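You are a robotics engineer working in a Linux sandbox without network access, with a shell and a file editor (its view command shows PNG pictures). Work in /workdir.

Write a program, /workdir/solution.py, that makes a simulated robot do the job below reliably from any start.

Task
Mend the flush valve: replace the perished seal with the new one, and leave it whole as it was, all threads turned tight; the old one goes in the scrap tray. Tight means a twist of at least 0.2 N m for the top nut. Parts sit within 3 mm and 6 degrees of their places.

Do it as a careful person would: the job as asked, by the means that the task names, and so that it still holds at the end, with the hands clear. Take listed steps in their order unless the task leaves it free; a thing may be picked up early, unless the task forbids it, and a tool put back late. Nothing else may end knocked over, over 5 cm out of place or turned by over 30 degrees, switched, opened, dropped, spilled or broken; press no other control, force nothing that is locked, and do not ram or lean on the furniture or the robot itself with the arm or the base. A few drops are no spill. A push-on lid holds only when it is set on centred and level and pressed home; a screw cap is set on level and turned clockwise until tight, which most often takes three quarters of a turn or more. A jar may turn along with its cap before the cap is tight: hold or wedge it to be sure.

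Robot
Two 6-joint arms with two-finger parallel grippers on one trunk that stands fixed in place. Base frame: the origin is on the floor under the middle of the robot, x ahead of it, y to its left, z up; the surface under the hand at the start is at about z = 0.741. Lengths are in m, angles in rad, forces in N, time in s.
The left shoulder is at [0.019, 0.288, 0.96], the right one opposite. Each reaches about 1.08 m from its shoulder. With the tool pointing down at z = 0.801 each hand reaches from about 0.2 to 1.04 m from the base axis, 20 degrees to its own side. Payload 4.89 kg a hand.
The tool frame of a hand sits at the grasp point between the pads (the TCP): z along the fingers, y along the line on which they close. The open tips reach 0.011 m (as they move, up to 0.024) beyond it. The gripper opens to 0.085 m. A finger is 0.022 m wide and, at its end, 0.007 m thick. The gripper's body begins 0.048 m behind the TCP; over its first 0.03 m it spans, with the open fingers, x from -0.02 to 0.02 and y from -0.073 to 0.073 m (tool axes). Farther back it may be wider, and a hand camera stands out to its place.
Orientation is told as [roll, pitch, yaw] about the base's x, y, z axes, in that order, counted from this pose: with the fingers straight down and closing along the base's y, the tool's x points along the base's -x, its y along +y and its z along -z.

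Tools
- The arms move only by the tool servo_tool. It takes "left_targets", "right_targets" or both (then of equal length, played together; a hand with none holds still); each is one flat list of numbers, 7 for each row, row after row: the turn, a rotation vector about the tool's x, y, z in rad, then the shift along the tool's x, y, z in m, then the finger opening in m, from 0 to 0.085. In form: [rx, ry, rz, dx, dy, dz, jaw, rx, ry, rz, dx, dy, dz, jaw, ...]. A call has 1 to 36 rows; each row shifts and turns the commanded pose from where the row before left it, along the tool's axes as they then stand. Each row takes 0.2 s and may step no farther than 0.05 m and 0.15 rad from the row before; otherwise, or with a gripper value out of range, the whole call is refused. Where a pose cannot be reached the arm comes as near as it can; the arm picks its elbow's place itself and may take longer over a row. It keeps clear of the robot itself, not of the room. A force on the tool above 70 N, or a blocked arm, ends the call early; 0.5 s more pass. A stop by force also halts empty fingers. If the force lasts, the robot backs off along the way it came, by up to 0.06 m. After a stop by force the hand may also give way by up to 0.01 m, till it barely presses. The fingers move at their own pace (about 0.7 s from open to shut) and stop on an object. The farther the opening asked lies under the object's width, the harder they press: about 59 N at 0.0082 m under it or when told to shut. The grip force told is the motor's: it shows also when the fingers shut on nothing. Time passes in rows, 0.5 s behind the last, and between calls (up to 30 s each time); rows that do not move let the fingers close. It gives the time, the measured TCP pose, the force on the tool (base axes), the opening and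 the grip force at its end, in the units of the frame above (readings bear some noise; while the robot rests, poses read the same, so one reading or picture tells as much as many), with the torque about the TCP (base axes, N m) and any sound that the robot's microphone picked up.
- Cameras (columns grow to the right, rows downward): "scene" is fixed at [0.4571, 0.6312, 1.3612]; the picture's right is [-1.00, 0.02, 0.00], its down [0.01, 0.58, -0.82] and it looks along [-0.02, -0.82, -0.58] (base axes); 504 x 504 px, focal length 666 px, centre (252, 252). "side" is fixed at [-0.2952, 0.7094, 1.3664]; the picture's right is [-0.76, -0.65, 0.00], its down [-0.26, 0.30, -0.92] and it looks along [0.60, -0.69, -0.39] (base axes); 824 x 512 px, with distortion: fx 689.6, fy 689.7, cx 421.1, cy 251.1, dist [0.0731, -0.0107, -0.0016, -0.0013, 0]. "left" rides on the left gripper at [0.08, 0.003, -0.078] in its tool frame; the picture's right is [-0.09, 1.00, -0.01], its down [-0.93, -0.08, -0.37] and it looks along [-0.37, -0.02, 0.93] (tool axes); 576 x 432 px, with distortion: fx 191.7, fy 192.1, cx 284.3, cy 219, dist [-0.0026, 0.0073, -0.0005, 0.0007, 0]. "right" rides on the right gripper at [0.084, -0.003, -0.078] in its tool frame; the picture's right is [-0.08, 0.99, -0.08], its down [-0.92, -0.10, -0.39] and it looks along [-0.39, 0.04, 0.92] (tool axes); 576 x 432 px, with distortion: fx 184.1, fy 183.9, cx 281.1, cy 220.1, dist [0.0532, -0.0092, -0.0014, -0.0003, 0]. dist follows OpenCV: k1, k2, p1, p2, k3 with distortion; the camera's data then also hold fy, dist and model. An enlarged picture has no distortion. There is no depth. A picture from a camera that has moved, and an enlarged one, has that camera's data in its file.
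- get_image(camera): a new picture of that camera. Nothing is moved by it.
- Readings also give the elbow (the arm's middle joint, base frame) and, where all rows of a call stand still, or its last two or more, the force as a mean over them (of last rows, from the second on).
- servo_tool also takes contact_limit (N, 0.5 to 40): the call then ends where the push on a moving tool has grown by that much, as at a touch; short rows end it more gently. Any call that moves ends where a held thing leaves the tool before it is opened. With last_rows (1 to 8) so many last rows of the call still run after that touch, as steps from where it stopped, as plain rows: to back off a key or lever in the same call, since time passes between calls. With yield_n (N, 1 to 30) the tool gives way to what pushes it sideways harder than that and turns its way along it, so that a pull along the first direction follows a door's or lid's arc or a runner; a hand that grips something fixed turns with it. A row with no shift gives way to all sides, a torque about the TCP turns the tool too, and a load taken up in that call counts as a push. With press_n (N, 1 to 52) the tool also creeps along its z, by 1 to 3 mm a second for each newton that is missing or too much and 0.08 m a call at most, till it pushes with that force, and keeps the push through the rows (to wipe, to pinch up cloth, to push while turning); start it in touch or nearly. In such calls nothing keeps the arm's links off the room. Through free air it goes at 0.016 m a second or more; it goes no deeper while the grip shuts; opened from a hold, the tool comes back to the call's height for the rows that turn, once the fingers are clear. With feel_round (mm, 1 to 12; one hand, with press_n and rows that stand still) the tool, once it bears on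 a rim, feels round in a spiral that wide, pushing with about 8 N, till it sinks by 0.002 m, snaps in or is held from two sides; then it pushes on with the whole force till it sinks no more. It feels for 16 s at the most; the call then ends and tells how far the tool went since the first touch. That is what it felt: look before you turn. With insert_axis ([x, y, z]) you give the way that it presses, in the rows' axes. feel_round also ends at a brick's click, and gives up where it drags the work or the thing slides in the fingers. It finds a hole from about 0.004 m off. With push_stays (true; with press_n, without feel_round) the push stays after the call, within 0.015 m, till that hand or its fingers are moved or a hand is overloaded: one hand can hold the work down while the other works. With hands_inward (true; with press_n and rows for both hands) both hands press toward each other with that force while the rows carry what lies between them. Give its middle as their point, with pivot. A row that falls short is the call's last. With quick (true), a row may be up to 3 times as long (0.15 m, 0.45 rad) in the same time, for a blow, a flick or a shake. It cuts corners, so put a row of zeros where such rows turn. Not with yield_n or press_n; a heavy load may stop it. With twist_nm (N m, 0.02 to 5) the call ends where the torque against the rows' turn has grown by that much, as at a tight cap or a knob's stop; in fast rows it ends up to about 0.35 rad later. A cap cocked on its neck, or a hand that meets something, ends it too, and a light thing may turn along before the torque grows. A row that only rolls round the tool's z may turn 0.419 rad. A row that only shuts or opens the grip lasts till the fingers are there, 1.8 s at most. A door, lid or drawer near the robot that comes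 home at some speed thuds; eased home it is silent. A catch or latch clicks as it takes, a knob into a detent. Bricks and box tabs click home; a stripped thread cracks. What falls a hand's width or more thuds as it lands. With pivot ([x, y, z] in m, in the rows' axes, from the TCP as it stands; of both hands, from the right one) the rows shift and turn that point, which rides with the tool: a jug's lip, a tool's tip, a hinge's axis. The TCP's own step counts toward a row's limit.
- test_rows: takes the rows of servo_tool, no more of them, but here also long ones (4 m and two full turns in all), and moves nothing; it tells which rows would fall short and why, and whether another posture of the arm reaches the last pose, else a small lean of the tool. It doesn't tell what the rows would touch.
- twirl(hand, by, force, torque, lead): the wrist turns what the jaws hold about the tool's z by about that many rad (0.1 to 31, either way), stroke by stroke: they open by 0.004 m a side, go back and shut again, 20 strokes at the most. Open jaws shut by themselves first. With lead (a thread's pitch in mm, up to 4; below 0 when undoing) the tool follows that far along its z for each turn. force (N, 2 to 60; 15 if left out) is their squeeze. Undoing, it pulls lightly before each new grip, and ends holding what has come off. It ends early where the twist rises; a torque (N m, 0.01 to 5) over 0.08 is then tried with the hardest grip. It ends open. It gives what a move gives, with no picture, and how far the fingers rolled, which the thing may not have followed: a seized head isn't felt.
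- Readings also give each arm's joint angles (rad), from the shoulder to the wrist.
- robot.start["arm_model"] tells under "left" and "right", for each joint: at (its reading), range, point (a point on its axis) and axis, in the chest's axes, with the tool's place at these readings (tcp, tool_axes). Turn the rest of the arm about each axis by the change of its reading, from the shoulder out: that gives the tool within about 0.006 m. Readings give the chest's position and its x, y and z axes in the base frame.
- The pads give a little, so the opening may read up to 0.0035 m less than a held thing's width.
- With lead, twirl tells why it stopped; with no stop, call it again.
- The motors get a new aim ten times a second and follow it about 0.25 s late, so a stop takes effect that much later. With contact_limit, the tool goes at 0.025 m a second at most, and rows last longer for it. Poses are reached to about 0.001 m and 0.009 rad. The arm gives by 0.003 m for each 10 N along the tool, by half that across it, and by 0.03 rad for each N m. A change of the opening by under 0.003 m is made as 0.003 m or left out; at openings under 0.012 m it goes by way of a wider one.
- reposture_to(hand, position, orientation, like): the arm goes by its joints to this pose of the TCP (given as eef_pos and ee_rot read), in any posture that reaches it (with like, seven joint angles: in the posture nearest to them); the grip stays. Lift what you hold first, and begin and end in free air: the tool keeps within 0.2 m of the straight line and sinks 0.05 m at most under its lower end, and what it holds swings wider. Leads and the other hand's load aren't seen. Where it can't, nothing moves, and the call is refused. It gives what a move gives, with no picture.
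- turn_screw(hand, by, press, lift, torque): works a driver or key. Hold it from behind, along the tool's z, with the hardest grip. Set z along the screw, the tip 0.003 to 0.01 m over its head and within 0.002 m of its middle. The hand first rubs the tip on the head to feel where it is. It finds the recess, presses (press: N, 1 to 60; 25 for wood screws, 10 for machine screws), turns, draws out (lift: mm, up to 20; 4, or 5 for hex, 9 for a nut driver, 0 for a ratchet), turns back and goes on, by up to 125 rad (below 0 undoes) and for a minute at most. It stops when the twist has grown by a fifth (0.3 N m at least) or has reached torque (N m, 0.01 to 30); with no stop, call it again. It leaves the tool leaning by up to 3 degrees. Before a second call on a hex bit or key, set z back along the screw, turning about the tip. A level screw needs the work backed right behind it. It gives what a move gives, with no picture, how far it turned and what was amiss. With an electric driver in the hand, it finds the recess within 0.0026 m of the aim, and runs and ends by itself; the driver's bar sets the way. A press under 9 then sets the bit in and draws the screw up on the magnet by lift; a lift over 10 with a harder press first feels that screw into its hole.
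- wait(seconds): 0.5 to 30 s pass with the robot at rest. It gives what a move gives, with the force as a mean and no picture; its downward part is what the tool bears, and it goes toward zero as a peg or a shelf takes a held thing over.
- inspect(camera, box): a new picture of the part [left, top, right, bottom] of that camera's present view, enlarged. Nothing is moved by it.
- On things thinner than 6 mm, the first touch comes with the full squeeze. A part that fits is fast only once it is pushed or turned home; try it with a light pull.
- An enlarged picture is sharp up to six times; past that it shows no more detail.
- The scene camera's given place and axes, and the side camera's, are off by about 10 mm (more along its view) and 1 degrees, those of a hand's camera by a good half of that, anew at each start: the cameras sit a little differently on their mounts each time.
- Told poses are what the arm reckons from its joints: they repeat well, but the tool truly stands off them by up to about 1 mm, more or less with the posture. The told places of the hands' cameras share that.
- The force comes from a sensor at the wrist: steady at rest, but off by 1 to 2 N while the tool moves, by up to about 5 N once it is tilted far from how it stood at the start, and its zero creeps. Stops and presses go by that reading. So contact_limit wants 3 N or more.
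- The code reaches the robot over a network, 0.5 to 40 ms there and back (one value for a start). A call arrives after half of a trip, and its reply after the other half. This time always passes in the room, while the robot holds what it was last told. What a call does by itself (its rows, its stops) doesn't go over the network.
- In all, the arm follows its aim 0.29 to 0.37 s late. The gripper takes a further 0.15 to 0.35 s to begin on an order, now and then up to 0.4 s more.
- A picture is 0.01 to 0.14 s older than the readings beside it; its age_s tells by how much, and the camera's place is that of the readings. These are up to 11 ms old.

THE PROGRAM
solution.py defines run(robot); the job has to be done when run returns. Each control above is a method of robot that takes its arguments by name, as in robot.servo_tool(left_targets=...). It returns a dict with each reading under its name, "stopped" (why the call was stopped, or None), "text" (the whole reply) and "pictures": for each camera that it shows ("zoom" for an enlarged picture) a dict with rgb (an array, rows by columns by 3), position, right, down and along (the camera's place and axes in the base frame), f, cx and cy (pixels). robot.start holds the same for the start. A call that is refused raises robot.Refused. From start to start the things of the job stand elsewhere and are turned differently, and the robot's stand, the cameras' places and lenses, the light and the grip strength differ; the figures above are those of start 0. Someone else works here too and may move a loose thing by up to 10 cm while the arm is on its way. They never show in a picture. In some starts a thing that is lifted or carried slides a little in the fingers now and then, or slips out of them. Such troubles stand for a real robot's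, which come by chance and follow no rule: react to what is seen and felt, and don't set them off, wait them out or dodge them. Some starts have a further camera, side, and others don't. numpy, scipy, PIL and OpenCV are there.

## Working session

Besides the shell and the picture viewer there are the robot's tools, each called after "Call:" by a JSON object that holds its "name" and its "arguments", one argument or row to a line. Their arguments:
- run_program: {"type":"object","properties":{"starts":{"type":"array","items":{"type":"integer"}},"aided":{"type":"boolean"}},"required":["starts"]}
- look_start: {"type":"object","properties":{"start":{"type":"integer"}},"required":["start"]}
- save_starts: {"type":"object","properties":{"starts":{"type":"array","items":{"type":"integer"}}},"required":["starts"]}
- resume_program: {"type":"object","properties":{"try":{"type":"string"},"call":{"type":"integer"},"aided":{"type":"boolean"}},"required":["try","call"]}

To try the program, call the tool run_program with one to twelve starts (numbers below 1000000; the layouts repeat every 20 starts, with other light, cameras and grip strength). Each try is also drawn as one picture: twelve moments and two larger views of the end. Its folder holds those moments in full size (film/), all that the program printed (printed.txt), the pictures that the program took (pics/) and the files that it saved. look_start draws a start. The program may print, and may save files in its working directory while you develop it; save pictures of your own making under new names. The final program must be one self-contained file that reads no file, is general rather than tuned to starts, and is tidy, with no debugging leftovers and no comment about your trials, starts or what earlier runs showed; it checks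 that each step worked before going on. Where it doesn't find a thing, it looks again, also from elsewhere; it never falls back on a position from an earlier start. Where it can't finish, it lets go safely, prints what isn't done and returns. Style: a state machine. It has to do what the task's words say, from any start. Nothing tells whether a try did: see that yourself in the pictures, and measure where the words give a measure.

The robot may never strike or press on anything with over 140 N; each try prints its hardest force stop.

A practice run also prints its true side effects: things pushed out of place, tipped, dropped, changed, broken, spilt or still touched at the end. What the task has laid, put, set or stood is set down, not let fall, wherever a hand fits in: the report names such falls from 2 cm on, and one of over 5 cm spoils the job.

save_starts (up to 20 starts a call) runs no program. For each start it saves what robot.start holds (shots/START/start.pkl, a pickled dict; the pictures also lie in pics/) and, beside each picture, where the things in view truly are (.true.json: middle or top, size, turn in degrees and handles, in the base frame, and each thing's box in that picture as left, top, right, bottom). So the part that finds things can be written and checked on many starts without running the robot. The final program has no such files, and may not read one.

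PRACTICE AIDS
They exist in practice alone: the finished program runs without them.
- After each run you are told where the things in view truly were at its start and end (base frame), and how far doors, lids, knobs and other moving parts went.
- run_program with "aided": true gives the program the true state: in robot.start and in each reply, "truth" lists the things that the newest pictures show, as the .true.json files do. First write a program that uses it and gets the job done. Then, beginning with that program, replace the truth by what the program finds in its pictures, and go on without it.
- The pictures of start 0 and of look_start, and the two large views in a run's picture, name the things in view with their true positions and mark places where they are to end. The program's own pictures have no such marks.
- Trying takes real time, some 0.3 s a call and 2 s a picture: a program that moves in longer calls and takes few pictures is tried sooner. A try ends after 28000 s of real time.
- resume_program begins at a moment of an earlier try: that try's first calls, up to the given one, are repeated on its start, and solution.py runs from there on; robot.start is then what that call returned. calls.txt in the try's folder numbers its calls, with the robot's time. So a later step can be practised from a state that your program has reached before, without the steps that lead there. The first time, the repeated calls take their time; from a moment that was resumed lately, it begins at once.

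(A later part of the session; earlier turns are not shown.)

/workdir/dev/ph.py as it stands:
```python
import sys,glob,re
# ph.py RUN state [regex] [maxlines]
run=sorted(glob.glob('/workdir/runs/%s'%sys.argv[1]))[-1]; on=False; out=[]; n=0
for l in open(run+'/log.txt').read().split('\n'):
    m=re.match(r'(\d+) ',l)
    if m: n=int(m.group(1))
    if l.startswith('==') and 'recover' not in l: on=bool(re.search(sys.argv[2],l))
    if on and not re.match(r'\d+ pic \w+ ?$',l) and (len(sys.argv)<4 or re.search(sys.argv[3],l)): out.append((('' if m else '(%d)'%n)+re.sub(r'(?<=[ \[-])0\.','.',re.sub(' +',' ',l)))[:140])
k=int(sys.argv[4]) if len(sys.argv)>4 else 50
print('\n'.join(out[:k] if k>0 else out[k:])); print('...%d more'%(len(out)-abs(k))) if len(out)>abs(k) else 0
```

Call:
{"name": "run_program", "arguments": {
  "starts": [5008,1218,1012,2205,4910],
  "aided": true
}}

```text
start 5008: the program ran to its end; ended at 788 s after 543 calls; force stops 0; side effects: none; picture: runs/031_start5008/film.png
truly, at the start (base frame, m): new seal middle [0.477, 0.111, 0.771], turned -99.0 degrees; lift tube middle [0.425, -0.084, 0.814], turned -92.0 degrees; valve float middle [0.425, -0.084, 0.8], turned -92.0 degrees; valve housing middle [0.425, -0.084, 0.815], turned -92.0 degrees; top nut middle [0.425, -0.084, 0.874], turned -92.0 degrees; perished seal middle [0.425, -0.084, 0.78], turned -92.0 degrees; scrap top [0.455, -0.283, 0.761], turned 2.0 degrees; valve leaflet middle [0.738, -0.217, 0.877], turned -102.0 degrees; scrap tray middle [0.455, -0.283, 0.769], turned 2.0 degrees; fire extinguisher middle [0.585, -0.646, 0.911], turned 178.0 degrees; flush valve base middle [0.425, -0.084, 0.816], turned -92.0 degrees; yellow t-shirt middle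 [0.625, 0.342, 0.772], its own corners (two of the hem, then the upper outer ends) [[0.563, 0.363, 0.746], [0.588, 0.274, 0.746], [0.618, 0.246, 0.746], [0.585, 0.426, 0.746]], the middle of its top edge [0.724, 0.317, 0.746], 20% lying open; valve board middle [0.388, -0.083, 0.756], turned -92.0 degrees
truly, at the end (base frame, m): new seal middle [0.477, 0.11, 0.771], turned -99.0 degrees; lift tube middle [0.425, -0.085, 0.814], turned -101.0 degrees; valve float middle [0.424, -0.085, 0.8], turned -88.0 degrees; valve housing middle [0.426, -0.085, 0.815], turned -94.0 degrees; top nut middle [0.426, -0.085, 0.88], turned -154.0 degrees; perished seal middle [0.425, -0.085, 0.78], turned -93.0 degrees; scrap top [0.455, -0.283, 0.761], turned 2.0 degrees; scrap tray middle [0.455, -0.283, 0.769], turned 2.0 degrees; flush valve base middle [0.426, -0.085, 0.816], turned -93.0 degrees; valve board middle [0.388, -0.083, 0.756], turned -92.0 degrees; valve leaflet middle [0.738, -0.217, 0.877], turned -102.0 degrees
Setback while trying to set the nut aside: the left hand was stopped: stopped in row 18 (left hand): the held thing left the tool; the commanded pose is now the measured one
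Setback while trying to set the nut aside: the left hand was stopped: stopped in row 8 (left hand): the held thing left the tool; the commanded pose is now the measured one
Setback while trying to set the nut aside: the nut did not come down on its spot
Setback while trying to set the nut aside: the nut did not come down on its spot
Setback while trying to set the nut aside: the left hand was stopped: stopped in row 7 (left hand): the held thing left the tool; the commanded pose is now the measured one

start 1218: the program ran to its end; ended at 617 s after 397 calls; force stops 0; side effects: none; picture: runs/031_start1218/film.png
truly, at the start (base frame, m): new seal middle [0.527, 0.326, 0.774], turned -88.0 degrees; lift tube middle [0.501, 0.132, 0.818], turned -86.0 degrees; valve float middle [0.501, 0.132, 0.804], turned -86.0 degrees; valve housing middle [0.501, 0.132, 0.818], turned -86.0 degrees; top nut middle [0.501, 0.132, 0.88], turned 45.0 degrees; perished seal middle [0.501, 0.132, 0.783], turned -86.0 degrees; scrap top [0.547, -0.066, 0.763], turned -28.0 degrees; scrap tray middle [0.547, -0.066, 0.772], turned -28.0 degrees; flush valve base middle [0.501, 0.132, 0.819], turned -86.0 degrees; valve board middle [0.464, 0.129, 0.759], turned -86.0 degrees; valve leaflet middle [0.802, 0.137, 0.88], turned -96.0 degrees; yellow t-shirt middle [0.654, 0.577, 0.775], its own corners (two of the hem, then the upper outer ends) [[0.59, 0.591, 0.749], [0.624, 0.506, 0.749], [0.656, 0.481, 0.749], [0.604, 0.656, 0.749]], the middle of its top edge [0.755, 0.563, 0.749], 20% lying open; fire extinguisher middle [0.72, -0.408, 0.915], turned -176.0 degrees
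truly, at the end (base frame, m): new seal middle [0.527, 0.326, 0.774], turned -88.0 degrees; lift tube middle [0.501, 0.131, 0.818], turned -84.0 degrees; valve float middle [0.501, 0.132, 0.804], turned -90.0 degrees; valve housing middle [0.502, 0.131, 0.818], turned -85.0 degrees; top nut middle [0.502, 0.131, 0.883], turned -32.0 degrees; perished seal middle [0.502, 0.131, 0.783], turned -86.0 degrees; scrap top [0.547, -0.066, 0.763], turned -28.0 degrees; valve board middle [0.464, 0.129, 0.759], turned -86.0 degrees; flush valve base middle [0.502, 0.131, 0.819], turned -86.0 degrees; scrap tray middle [0.547, -0.066, 0.772], turned -28.0 degrees; valve leaflet middle [0.802, 0.137, 0.88], turned -96.0 degrees; yellow t-shirt middle [0.654, 0.577, 0.775], its own corners (two of the hem, then the upper outer ends) [[0.59, 0.591, 0.749], [0.624, 0.506, 0.749], [0.656, 0.481, 0.749], [0.604, 0.656, 0.749]], the middle of its top edge [0.755, 0.563, 0.749], 20% lying open

start 1012: the program ran to its end; ended at 616 s after 395 calls; force stops 0; side effects: none; picture: runs/031_start1012/film.png
truly, at the start (base frame, m): new seal middle [0.914, 0.219, 0.759], turned 81.0 degrees; lift tube middle [0.849, 0.028, 0.802], turned -98.0 degrees; valve float middle [0.849, 0.028, 0.788], turned -98.0 degrees; valve housing middle [0.849, 0.028, 0.803], turned -98.0 degrees; top nut middle [0.849, 0.028, 0.864], turned -11.0 degrees; perished seal middle [0.849, 0.028, 0.768], turned -98.0 degrees; scrap top [0.841, -0.172, 0.748], turned 110.0 degrees; scrap tray middle [0.841, -0.172, 0.756], turned 110.0 degrees
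truly, at the end (base frame, m): new seal middle [0.913, 0.22, 0.759], turned 81.0 degrees; lift tube middle [0.849, 0.029, 0.802], turned -103.0 degrees; valve float middle [0.85, 0.029, 0.788], turned -100.0 degrees; valve housing middle [0.848, 0.028, 0.803], turned -97.0 degrees; top nut middle [0.849, 0.029, 0.868], turned 93.0 degrees; perished seal middle [0.849, 0.029, 0.768], turned -98.0 degrees; scrap top [0.842, -0.171, 0.748], turned 111.0 degrees; flush valve base middle [0.849, 0.029, 0.804], turned -98.0 degrees; valve board middle [0.811, 0.033, 0.744], turned -98.0 degrees; scrap tray middle [0.842, -0.171, 0.756], turned 111.0 degrees; valve leaflet middle [1.163, -0.112, 0.865], turned -97.0 degrees

start 2205: the program ran to its end; ended at 619 s after 412 calls; force stops 0; side effects: none; picture: runs/031_start2205/film.png
truly, at the start (base frame, m): new seal middle [0.537, 0.101, 0.758], turned -72.0 degrees; valve float middle [0.466, -0.089, 0.788], turned -97.0 degrees; valve housing middle [0.466, -0.089, 0.803], turned -97.0 degrees; top nut middle [0.466, -0.089, 0.862], turned -97.0 degrees; perished seal middle [0.466, -0.089, 0.767], turned -97.0 degrees; scrap top [0.454, -0.3, 0.748], turned 163.0 degrees; valve leaflet middle [0.728, -0.032, 0.865], turned -99.0 degrees; yellow t-shirt middle [0.702, 0.319, 0.76], its own corners (two of the hem, then the upper outer ends) [[0.642, 0.345, 0.734], [0.659, 0.254, 0.734], [0.686, 0.224, 0.733], [0.669, 0.406, 0.733]], the middle of its top edge [0.798, 0.286, 0.734], 20% lying open; flush valve base middle [0.466, -0.089, 0.804], turned -97.0 degrees; scrap tray middle [0.454, -0.3, 0.757], turned 163.0 degrees; valve board middle [0.43, -0.084, 0.744], turned -97.0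 degrees
truly, at the end (base frame, m): new seal middle [0.538, 0.101, 0.758], turned -72.0 degrees; lift tube middle [0.468, -0.088, 0.802], turned -97.0 degrees; valve float middle [0.469, -0.088, 0.788], turned -97.0 degrees; valve housing middle [0.467, -0.088, 0.803], turned -97.0 degrees; top nut middle [0.467, -0.088, 0.867], turned -35.0 degrees; perished seal middle [0.467, -0.088, 0.767], turned -97.0 degrees; scrap top [0.454, -0.3, 0.748], turned 163.0 degrees; scrap tray middle [0.454, -0.3, 0.757], turned 163.0 degrees; flush valve base middle [0.467, -0.088, 0.804], turned -97.0 degrees; valve board middle [0.43, -0.084, 0.744], turned -97.0 degrees; valve leaflet middle [0.728, -0.032, 0.865], turned -99.0 degrees

start 4910: the program ran to its end; ended at 634 s after 415 calls; force stops 0; side effects: none; picture: runs/031_start4910/film.png
truly, at the start (base frame, m): new seal middle [0.687, 0.181, 0.761], turned -55.0 degrees; valve housing middle [0.749, -0.007, 0.806], turned -60.0 degrees; top nut middle [0.749, -0.007, 0.868], turned 71.0 degrees; perished seal middle [0.749, -0.007, 0.77], turned -60.0 degrees; scrap top [0.863, -0.171, 0.751], turned 124.0 degrees; yellow t-shirt middle [0.687, 0.46, 0.763], its own corners (two of the hem, then the upper outer ends) [[0.624, 0.444, 0.736], [0.693, 0.383, 0.736], [0.732, 0.375, 0.736], [0.608, 0.509, 0.736]], the middle of its top edge [0.784, 0.493, 0.736], 20% lying open; flush valve base middle [0.749, -0.007, 0.807], turned -60.0 degrees; valve board middle [0.717, -0.026, 0.746], turned -60.0 degrees; scrap tray middle [0.863, -0.171, 0.76], turned 124.0 degrees
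truly, at the end (base frame, m): new seal middle [0.687, 0.181, 0.761], turned -55.0 degrees; lift tube middle [0.749, -0.005, 0.805], turned -57.0 degrees; valve float middle [0.749, -0.005, 0.791], turned -67.0 degrees; valve housing middle [0.749, -0.006, 0.806], turned -57.0 degrees; top nut middle [0.75, -0.006, 0.872], turned 176.0 degrees; perished seal middle [0.749, -0.005, 0.77], turned -60.0 degrees; scrap top [0.864, -0.171, 0.751], turned 124.0 degrees; scrap tray middle [0.864, -0.171, 0.76], turned 124.0 degrees; valve board middle [0.717, -0.026, 0.746], turned -60.0 degrees; flush valve base middle [0.75, -0.006, 0.807], turned -60.0 degrees; valve leaflet middle [1.033, 0.085, 0.867], turned -56.0 degrees
```

```bash
cd /workdir; python dev/ns.py 031 | cut -c1-150; python dev/ph.py 031_start5008 'park_nut' '^(?!.*test)(?!.*match fit)(?!.*settle)(?!.* r )' 90
```

```text
031_start1012
   A 0.95 ERR[0.4 -0.3 1.2] ERR[0.2 0.2 1.2] touch -2.9 +0.0/-0.3 +0.2/+0.1 -0.2/+1.7 -0.2/+4.3 -0.9/+3.7
   A 0.95 ERR[0.1 0.1 1.7] ERR[0.2 0.1 1.2] touch -2.9 +0.0/+2.6 -0.9/+1.5 -0.9/+2.5 -1.0/+2.8 -1.6/+3.8
   A 0.96 ERR[0.3 -0.6 1.0] ERR[1.0 0.6 1.2] touch -3.2 +0.0/+2.8 -1.0/+3.3 -1.0/+3.5 -1.0/+3.5 -1.9/+1.0
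   A 0.99 ERR[-0.2 -0.4 1.4] ERR[0.2 0.8 1.2] touch -3.4 -0.1/+2.6 -1.3/+0.6 -1.3/+2.8 -1.4/+4.3 -2.3/+2.9
031_start1218
   A 0.82 ERR[0.6 -1.3 1.2] ERR[0.4 -0.6 0.7] touch -0.7 -0.1/+2.7 -1.9/-2.0 -2.0/+3.8 -2.1/+4.1 -3.0/+3.0
   A 0.82 ERR[0.2 -1.9 0.6] ERR[0.8 -0.2 0.7] touch -1.9 -0.1/+3.0 -1.8/+1.4 -2.0/+2.3 -2.1/+4.8 -3.0/-0.3
   A 0.80 ERR[-0.2 -1.3 0.8] ERR[0.7 -0.3 0.7] touch +0.8 +0.0/+3.4 -0.8/+3.3 -1.0/+3.1 -1.0/+3.3 -2.8/-0.9
   A 0.77 ERR[0.2 -1.5 0.9] ERR[0.5 -0.8 0.7] touch -0.2 -0.1/+2.7 -2.0/-0.3 -2.1/-0.3 -2.2/+4.6 -3.3/+3.3
031_start2205
   A 0.96 ERR[0.3 0.1 1.2] ERR[0.3 -0.4 -0.1] touch -3.1 +0.0/+3.4 -1.4/+0.3 -1.3/+2.6 -1.5/+4.2 -2.8/+3.6
   A 0.96 ERR[0.4 -0.9 1.5] ERR[0.2 -0.4 -0.1] touch -3.1 -0.1/+3.8 -1.3/+0.7 -1.3/+3.3 -1.3/+5.7 -2.4/+3.8
   A 0.97 ERR[0.3 -0.9 1.0] ERR[0.4 0.1 -0.1] touch -3.4 +0.1/+3.5 -1.7/+1.0 -1.7/+4.2 -1.7/+4.4 -2.7/-0.2
   A 0.92 ERR[0.4 -0.2 0.9] ERR[0.8 -0.7 -0.1] touch -3.2 +0.4/+0.7 -0.1/+0.6 -0.5/+2.1 -0.6/+5.2 -0.9/+3.2
031_start4910
   A 0.97 ERR[1.1 0.0 1.1] ERR[0.8 -0.6 0.6] touch -2.3 +0.0/+3.0 -1.5/+0.1 -1.6/+2.8 -1.5/+3.6 -2.8/+3.9
   A 0.92 ERR[0.4 -0.7 0.7] ERR[1.2 -0.2 0.6] touch -1.2 -0.1/+2.5 -1.4/+0.1 -1.4/+1.9 -1.5/+3.1 -2.7/+2.7
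   A 0.97 ERR[0.3 -0.6 0.9] ERR[0.4 -0.6 0.6] touch -1.5 -0.2/-1.0 +0.4/+0.1 +0.4/+1.9 +0.3/+3.7 -1.3/+2.0
   A 0.96 ERR[1.0 -0.1 0.6] ERR[0.3 -0.7 0.6] touch -2.7 +0.0/+2.8 -1.4/+0.1 -1.4/+2.1 -1.4/+3.9 -2.9/+2.6
031_start5008
      Setback('the left hand was stopped: stopped in row 18 (left
      Setback('the left hand was stopped: stopped in row 8 (left
      Setback('the nut did not come down on its spot')
      Setback('the nut did not come down on its spot')
      Setback('the left hand was stopped: stopped in row 7 (left
   A 0.93 ERR[-0.5 -0.7 2.3] ERR[0.4 -0.4 1.6] touch -1.9 +0.0/+3.5 -1.3/+0.3 -1.3/+2.9 -1.3/+5.0 -2.4/+3.1
   A 0.92 ERR[-0.1 -1.1 1.9] ERR[0.5 -1.0 1.6] touch -1.2 -0.5/-1.6 -0.1/+0.4 -0.1/+3.0 -0.1/+5.3 -0.8/+2.6
   A 0.90 ERR[0.2 -0.4 2.0] ERR[-0.1 -0.7 1.6] touch -5.3 +0.0/+3.4 -1.5/+0.6 -1.5/+2.9 -1.5/+5.3 -2.2/+3.9
   A 0.92 ERR[0.1 0.1 2.2] ERR[-0.2 0.1 1.6] touch -2.0 -0.1/+3.5 -1.7/+0.8 -1.7/+3.5 -1.7/+5.8 -2.6/+3.8
(120)== park_nut t161 real 308
121 l lift_off/lift t162 [425.1 -84.4 921.0] F[-.2 -.0 -.1] M0.00 g27.6 {top nut [425 -85 902] y131 t1}
122 l park/roll t164 [425.1 -84.4 921.5] F[.1 .3 -.4] M-.01 g27.6 {top nut [425 -85 903] y-17 t0}
124 l set_down/travel t169 [312.7 -201.5 829.4] F[-.1 -.2 -.1] M0.01 g10.8 LEFT {top nut [300 -214 765] y-23 t0}
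(124)!! SETBACK Setback('the left hand was stopped: stopped in row 18 (left hand): the held thing left the tool; the commanded pose is now t
(124)== recover t169 real 319
126 l attempt/recover t172 [312.6 -201.4 829.3] F[-.3 .1 .1] M0.01 g10.8 
127 l let_go/set_jaw t173 [312.6 -201.4 829.3] F[-.3 .1 .1] M0.02 g44.9 
128 l let_go/set_jaw t174 [312.6 -201.4 829.3] F[-.3 .1 .1] M0.01 g44.9 
130 l recover/stand_by t178 [335.9 218.8 1028.8] F[-.1 .8 .2] M-.01 g44.9 
134 l lookouts/travel t182 [302.9 -195.1 988.1] F[-.3 -.5 .6] M0.01 g44.9 
(136)== park_nut t182 real 330
138 l approach/travel t185 [300.3 -215.6 834.9] F[.1 -.5 -.1] M0.01 g44.9 
142 l approach/feel t190 [300.6 -214.7 785.3] F[.4 -.3 .4] M0.00 g44.9 
146 l shut/set_jaw t194 [300.2 -213.9 784.4] F[.2 .1 .4] M0.00 g27.2 
147 l lift_off/lift t197 [300.3 -214.2 921.6] F[-.6 -.1 -.1] M-.02 g27.2 {top nut [300 -214 902] y-23 t0}
148 l park/roll t198 [300.3 -214.2 921.5] F[-.4 .3 .0] M0.00 g27.2 {top nut [300 -214 902] y-39 t0}
150 l set_down/travel t200 [310.2 -199.8 863.0] F[.3 .1 -.3] M0.03 g11.6 LEFT {top nut [264 -237 766] y-70 t169}
(150)!! SETBACK Setback('the left hand was stopped: stopped in row 8 (left hand): the held thing left the tool; the commanded pose is now th
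(150)== recover t200 real 353
152 l attempt/recover t203 [310.3 -200.0 862.9] F[.2 .2 .1] M0.03 g11.6 
153 l let_go/set_jaw t204 [310.3 -200.0 862.9] F[.2 .2 .1] M0.03 g44.9 
154 l let_go/set_jaw t205 [310.3 -200.0 862.9] F[.2 .2 .1] M0.03 g44.9 
156 l recover/stand_by t208 [336.2 218.7 1028.1] F[.5 1.1 .6] M-.03 g44.9 
160 l lookouts/travel t212 [302.2 -193.6 988.6] F[-.4 -.8 .4] M0.01 g44.9 
(162)== park_nut t212 real 365
168 l approach/travel t216 [257.0 -232.2 834.6] F[-.1 .7 -.5] M0.04 g44.9 
171 l approach/feel t220 [255.9 -230.3 784.5] F[-.5 .7 .0] M0.05 g44.9 
175 l shut/set_jaw t223 [255.1 -229.4 784.6] F[.1 .3 -.3] M0.02 g27.6 
178 l set_down/travel t231 [369.1 101.5 828.2] F[1.5 1.2 -2.2] M-.11 g27.6 {top nut [366 82 816] y169 t90}
179 l set_down/travel t232 [369.0 101.6 828.2] F[1.5 1.4 -2.0] M-.10 g27.6 
(180) match review_load nut sup .61 d[.7 .1 -.3] tilt 88.7 ERR[.1 1.3 .3] ttilt 90
(180) match review_load nut sup .65 d[-.2 -2.6 -6.6] tilt 85.2 ERR[-.8 -1.3 -5.6] ttilt 90
181 l set_down/travel t234 [369.1 102.9 830.7] F[.6 1.1 -2.2] M0.00 g27.6 {top nut [366 85 817] y139 t95}
182 l set_down/feel t236 [369.4 102.6 784.9] F[.8 .5 -1.3] M-.03 g27.6 {top nut [366 84 771] y139 t95}
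(182)!! SETBACK Setback('the nut did not come down on its spot')
(182)== recover t236 real 398
184 l attempt/recover t239 [369.4 102.6 784.9] F[.9 .5 -1.6] M-.04 g27.6 
(186)== park_nut t240 real 403
189 l set_down/travel t245 [369.2 63.0 836.2] F[.9 1.1 -1.8] M-.01 g27.6 {top nut [366 45 822] y139 t95}
(190) match review_load nut sup .69 d[.3 -.0 .1] tilt 89.5 ERR[-.0 -.5 -5.0] ttilt 95
(190) match review_load nut sup .75 d[-1.6 -4.2 -11.9] tilt 79.7 ERR[-1.9 -4.6 -15.5] ttilt 95
191 l set_down/travel t248 [370.2 61.2 845.1] F[.7 .9 -1.2] M0.01 g27.6 {top nut [368 46 828] y109 t105}
192 l set_down/feel t251 [370.1 61.3 799.4] F[.5 .9 -1.2] M0.02 g27.6 {top nut [368 46 783] y109 t105}
(192)!! SETBACK Setback('the nut did not come down on its spot')
(192)== recover t251 real 418
194 l attempt/recover t254 [370.1 61.3 799.5] F[.4 1.1 -1.3] M0.02 g27.6 
(196)== park_nut t255 real 424
199 l set_down/travel t256 [370.1 62.2 917.6] F[.8 .6 -1.9] M-.04 g11.6 LEFT {top nut [380 -29 765] y-57 t0}
(199)!! SETBACK Setback('the left hand was stopped: stopped in row 7 (left hand): the held thing left the tool; the commanded pose is now th
(199)== recover t256 real 426
201 l attempt/recover t260 [370.1 62.1 917.7] F[.7 .7 -1.9] M-.03 g11.6 
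202 l let_go/set_jaw t261 [370.1 62.1 917.7] F[.7 .7 -1.9] M-.04 g44.9 
203 l let_go/set_jaw t262 [370.1 62.1 917.7] F[.7 .7 -1.9] M-.03 g44.9 
205 l recover/stand_by t266 [336.6 218.5 1028.4] F[.1 -.2 .6] M-.01 g44.9 
210 l lookouts/travel t269 [359.7 59.6 987.8] F[.1 -.2 -.3] M-.01 g44.9 
(212)== park_nut t269 real 438
215 l approach/travel t271 [380.9 -29.6 931.6] F[-.1 -.4 .4] M0.00 g44.9 
216 l approach/travel t276 [380.9 -29.5 835.7] F[.1 -.1 -.1] M0.00 g44.9 
217 l approach/travel t277 [380.9 -29.5 835.8] F[.1 -.1 .1] M0.01 g44.9 
220 l approach/feel t281 [380.6 -29.1 785.4] F[-.1 -.1 .6] M0.00 g44.9 TOUCH 
224 l shut/set_jaw t285 [380.1 -30.4 787.9] F[-2.1 -.3 4.9] M-.03 g26.8 
225 l lift_off/lift t288 [380.0 -30.2 921.9] F[-.1 -.3 -.6] M0.00 g26.8 {top nut [379 -29 899] y-57 t0}
226 l park/roll t289 [380.0 -30.2 921.8] F[-.1 .3 .0] M-.02 g26.8 
228 l set_down/travel t294 [310.2 -202.4 832.6] F[-.3 -.1 .5] M0.00 g26.8 {top nut [309 -201 810] y-57 t0}
(229) match review_load nut sup 1.00 d[-.6 -1.1 -1.3] tilt .4 ERR[.7 -1.4 .2] ttilt 0
230 l set_down/travel t295 [310.1 -201.1 829.1] F[-.3 .0 -.1] M-.01 g26.8 {top nut [309 -200 806] y-57 t1}
231 l set_down/feel t298 [310.1 -201.2 787.8] F[-.1 -.2 .7] M0.00 g26.8 TOUCH {top nut [309 -200 765] y-57 t0}
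232 l let_go/set_jaw t299 [310.1 -201.2 787.9] F[-.1 -.2 .4] M-.01 g39.3 
233 l leave/lift t301 [310.6 -201.0 838.3] F[-.3 .2 -.1] M-.02 g39.3 
(339)== park_nut t445 real 773
340 l lift_off/lift t446 [425.9 -85.2 920.5] F[-.6 .1 .2] M-.02 g26.8 {top nut [426 -85 903] y-148 t0}
341 l park/roll t448 [425.9 -85.3 920.4] F[-.7 -.1 .3] M-.02 g26.8 {top nut [426 -86 905] y63 t0}
343 l set_down/travel t452 [310.7 -202.3 828.7] F[-.7 -.3 .7] M0.00 g26.8 {top nut [311 -203 813] y63 t0}
(344) match review_load nut sup 1.00 d[2.2 -2.5 2.7] tilt .2 ERR[1.3 -.8 .8] ttilt 0
345 l set_down/travel t454 [308.8 -198.9 821.0] F[-.8 -.8 .1] M-.01 g26.8 {top nut [309 -199 806] y63 t0}
346 l set_down/feel t456 [308.8 -199.3 780.6] F[-.8 -.6 2.0] M0.01 g26.8 TOUCH {top nut [309 -200 765] y63 t0}
347 l let_go/set_jaw t458 [308.8 -199.3 780.6] F[-.4 -.6 1.2] M0.00 g39.3 
348 l leave/lift t459 [308.7 -199.2 830.8] F[-.1 -.2 .3] M-.01 g39.3 
```

```bash
cd /workdir; cat mk.sh; wc -l src/*.py; grep -n "^class \|^def \|    def " src/*.py | head -200
```

```text
#!/bin/sh
# mk.sh [final]
cd /workdir
cat src/a_vision.py src/b_hand.py src/c_job.py > solution.py
cp solution.py dev/sol.py
[ "$1" = final ] || cat dev/wrap.py >> solution.py
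python -c "import ast;ast.parse(open('solution.py').read())" && python -m pyflakes dev/sol.py 2>/dev/null; python -c "import solution"; awk 'length>100{print FILENAME": "FNR" too long"}' dev/sol.py
  601 src/a_vision.py
  279 src/b_hand.py
 1068 src/c_job.py
 1948 total
src/a_vision.py:26:def turn(vector):
src/a_vision.py:30:def turn_between(a, b):
src/a_vision.py:36:def unit(vector):
src/a_vision.py:40:def bearing(angle):
src/a_vision.py:44:def angle_of(vector):
src/a_vision.py:48:def wrap(angle, period=2 * np.pi):
src/a_vision.py:52:def at_height(point, z):
src/a_vision.py:56:def apart(a, b):
src/a_vision.py:64:class Piece:
src/a_vision.py:71:def lathe(colour, *rings, hidden=-1000):
src/a_vision.py:78:def slab(colour, half, corner, low, high):
src/a_vision.py:108:class Body:
src/a_vision.py:117:    def pieces(self):
src/a_vision.py:124:    def axis(self):
src/a_vision.py:128:    def tilt(self):
src/a_vision.py:132:    def lying(self):
src/a_vision.py:136:    def yaw(self):
src/a_vision.py:140:    def underside(self):
src/a_vision.py:145:    def place(self, points):
src/a_vision.py:148:    def clouds(self):
src/a_vision.py:151:    def at(self, height):
src/a_vision.py:154:    def moved(self, shift, rotation=(0, 0, 0), about=None):
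src/a_vision.py:160:    def upright(self):
src/a_vision.py:163:    def capsized(self, height):
src/a_vision.py:167:def clouds_of(bodies):
src/a_vision.py:176:def chroma(rgb):
src/a_vision.py:182:def richness(rgb, colour):
src/a_vision.py:191:def likeness(rgb, colour):
src/a_vision.py:195:class View:
src/a_vision.py:201:    def __init__(self, picture):
src/a_vision.py:214:    def corrected(self, mount_error):
src/a_vision.py:221:    def blurred(self):
src/a_vision.py:226:    def depth(self, points):
src/a_vision.py:229:    def project(self, points):
src/a_vision.py:233:    def cast(self, pixel, z):
src/a_vision.py:238:    def holds(self, pixels, margin=3):
src/a_vision.py:241:    def sample(self, pixels):
src/a_vision.py:246:    def shows(self, points):
src/a_vision.py:253:    def blobs(self, colour):
src/a_vision.py:260:def hull_of(pixels):
src/a_vision.py:264:def outward(corners):
src/a_vision.py:269:def covered(pixels, corners, margin):
src/a_vision.py:274:class Outline:
src/a_vision.py:277:    def __init__(self, view, bodies, screens=(), spacing=1.5 * MM):
src/a_vision.py:308:    def drift(self, points):
src/a_vision.py:312:    def edges(self, offsets):
src/a_vision.py:338:class Match:
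src/a_vision.py:343:    def body(self):
src/a_vision.py:347:def match(views, bodies, shifts, turns=(), about=None, screens=(), rounds=3, spacing=1.5 * MM):
src/a_vision.py:380:def best_step(strength, offsets, slopes):
src/a_vision.py:396:def snap(strength, offsets, slopes, step, total, tolerance):
src/a_vision.py:414:def foreign(rgb):
src/a_vision.py:425:def ring(radius, count=12):
src/a_vision.py:429:def grid(centre, half, step):
src/a_vision.py:434:def best_spots(points, scores, distance, count):
src/a_vision.py:443:def patchiness(view, points, colour, radius):
src/a_vision.py:452:def roundness(view, points, radius):
src/a_vision.py:460:def valve_spots(view):
src/a_vision.py:473:def see_valve(view, guess):
src/a_vision.py:489:def fit_valve(view, middle, ray):
src/a_vision.py:504:def see_tray(view, near):
src/a_vision.py:523:def shows_hole(view, body, height):
src/a_vision.py:530:def shows_brown(view, seal):
src/a_vision.py:536:def right_way_round(view, body, length, hole):
src/a_vision.py:538:    def facing(way):
src/a_vision.py:547:def with_float_slid(view, found):
src/a_vision.py:556:def see_pillars(views, housing):
src/a_vision.py:578:def calibrate(sightings):
src/a_vision.py:585:    def unpack(x):
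src/a_vision.py:589:    def misfit(x):
src/b_hand.py:15:class Setback(Exception):
src/b_hand.py:19:class OutOfReach(Setback):
src/b_hand.py:23:def attitude(heading, lean):
src/b_hand.py:28:def tip_reach(gap):
src/b_hand.py:34:class Pose:
src/b_hand.py:39:    def heading(self):
src/b_hand.py:43:    def lean(self):
src/b_hand.py:46:    def place(self, points):
src/b_hand.py:49:    def carry(self, load):
src/b_hand.py:53:    def following(self, before, after):
src/b_hand.py:58:    def shifted(self, shift):
src/b_hand.py:61:    def raised(self, height):
src/b_hand.py:65:class Hand:
src/b_hand.py:72:    def __init__(self, robot, side):
src/b_hand.py:83:    def reading(self, name):
src/b_hand.py:87:    def pose(self):
src/b_hand.py:92:    def gap(self):
src/b_hand.py:96:    def push(self):
src/b_hand.py:102:    def twist(self):
src/b_hand.py:107:    def held(self):
src/b_hand.py:111:    def held(self, body):
src/b_hand.py:117:    def upright_lean(self):
src/b_hand.py:121:    def bringing(self, point, heading):
src/b_hand.py:131:    def neutral(self, point):
src/b_hand.py:136:    def at_ease(self, pose):
src/b_hand.py:145:    def look(self, points=None, margin=0.01):
src/b_hand.py:157:    def balance(self, wood):
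src/b_hand.py:163:    def frame(self, points, margin):
src/b_hand.py:174:    def fingers_before(self, view, point):
src/b_hand.py:183:    def path(self, goals, step, angle=0.14):
src/b_hand.py:198:    def targets(self, path):
src/b_hand.py:203:    def reaches(self, *goals):
src/b_hand.py:209:    def follow(self, path, rest=0, **limit):
src/b_hand.py:226:    def move(self, *goals, step=0.04, rest=0):
src/b_hand.py:229:    def lift(self, height, step=0.008):
src/b_hand.py:232:    def settle(self, goal):
src/b_hand.py:241:    def feel(self, shift, force=4):
src/b_hand.py:245:    def roll(self, angle, about, rise=0.0, rest=0, **limit):
src/b_hand.py:254:    def press(self, force):
src/b_hand.py:260:    def set_jaw(self, opening):
src/b_hand.py:264:    def grips(self):
src/b_hand.py:267:    def shut(self, width):
src/b_hand.py:277:    def let_go(self, opening):
src/c_job.py:6:class Kind:
src/c_job.py:20:    def hover(self):
src/c_job.py:61:def kind_of(part):
src/c_job.py:66:def postures(view, part, spot, ground):
src/c_job.py:79:class Bench:
src/c_job.py:82:    def __init__(self, robot):
src/c_job.py:95:    def site(self, x, y, z=0.0):
src/c_job.py:98:    def heading(self, hand, inward):
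src/c_job.py:101:    def headings(self, hand, inward):
src/c_job.py:107:    def seated(self, name):
src/c_job.py:111:    def rod_top(self):
src/c_job.py:114:    def on_rod(self, body):
src/c_job.py:117:    def overhang(self, points):
src/c_job.py:122:    def stance(self, hand, target, inward, lean, back, height):
src/c_job.py:128:    def watch_post(self, hand):
src/c_job.py:134:    def grasp(self, body, heading, extra_lean=0.0):
src/c_job.py:143:    def grasps(self, hand, body, inward):
src/c_job.py:165:    def parts_but(self, name):
src/c_job.py:170:    def room_between(name, place, part):
src/c_job.py:173:    def obstacles(self, but):
src/c_job.py:183:    def clearance(self, pose, name, place):
src/c_job.py:195:    def best_pose(self, hand, name, place, poses):
src/c_job.py:207:    def delivery(self, hand, place, headings):
src/c_job.py:212:    def bare_spot(self, name, wish):
src/c_job.py:232:    def holder_of(self, name):
src/c_job.py:235:    def other(self, hand):
src/c_job.py:238:    def route(self, hand, goal):
src/c_job.py:248:    def travel(self, hand, goal, warily=False):
src/c_job.py:260:    def stand_by(self, hand, busy=None):
src/c_job.py:272:    def watch(self, hand):
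src/c_job.py:275:    def make_room(self, hand, place=None):
src/c_job.py:280:    def view_of(self, hand, body, slack):
src/c_job.py:286:    def both_views(self, body):
src/c_job.py:289:    def fit(self, view, guess, slack):
src/c_job.py:314:    def detailed(self, view, body):
src/c_job.py:322:    def recognise(self, hand, guess, slack=0.012):
src/c_job.py:331:    def centred(views, body):
src/c_job.py:338:    def lookouts(self, hand, target):
src/c_job.py:347:    def leads(self, view, last):
src/c_job.py:370:    def oddity(self, body):
src/c_job.py:377:    def search(self, first, last):
src/c_job.py:396:    def find_tray(self, hand):
src/c_job.py:406:    def review_load(self, hand, views):
src/c_job.py:420:    def check_base(self, hand):
src/c_job.py:430:    def approach(self, hand, name, inward=HANDY):
src/c_job.py:458:    def clear_round(self, name):
src/c_job.py:467:    def take(self, hand, name, inward):
src/c_job.py:480:    def pick(self, hand, name, inward=HANDY):
src/c_job.py:497:    def home_float(self, hand, spot):
src/c_job.py:506:    def lift_off(self, hand):
src/c_job.py:510:    def set_down(self, hand, spot, inward=HANDY):
src/c_job.py:529:    def leave(self, hand, body):
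src/c_job.py:535:    def offer(self, heading=None):
src/c_job.py:561:    def track_base(self, views):
src/c_job.py:570:    def straighten(self, hand):
src/c_job.py:575:    def lower_over_rod(self, hand):
src/c_job.py:591:    def slide_seal(self, hand, height, holder=None):
src/c_job.py:609:    def hold_rod(self, height):
src/c_job.py:625:    def release_rod(self):
src/c_job.py:633:    def nut_lifts_off(self, hand):
src/c_job.py:648:    def reach_nut(self):
src/c_job.py:654:    def regrip_nut(self, hand, roll):
src/c_job.py:664:    def turn_nut(self, hand, angle, **limit):
src/c_job.py:677:class State(Enum):
src/c_job.py:701:    def remainder(self):
src/c_job.py:707:    def essential(self):
src/c_job.py:712:class Job(Bench):
src/c_job.py:717:    def __init__(self, robot):
src/c_job.py:723:    def run(self):
src/c_job.py:739:    def attempt(self, state):
src/c_job.py:752:    def recover(self):
src/c_job.py:775:    def give_up(self):
src/c_job.py:792:    def find_valve(self):
src/c_job.py:809:    def measure_valve(self):
src/c_job.py:826:    def sightings_of(self, hand):
src/c_job.py:846:    def survey_board(self):
src/c_job.py:856:    def unscrew_nut(self):
src/c_job.py:868:    def park(self, name):
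src/c_job.py:878:    def park_nut(self):
src/c_job.py:881:    def park_housing(self):
src/c_job.py:884:    def park_tube(self):
src/c_job.py:887:    def pull_seal(self):
src/c_job.py:901:    def scrap_seal(self):
src/c_job.py:911:    def seal_in_tray(self):
src/c_job.py:919:    def is_seated(self, name):
src/c_job.py:931:    def check_seated(self, name):
src/c_job.py:935:    def start_seal(self):
```

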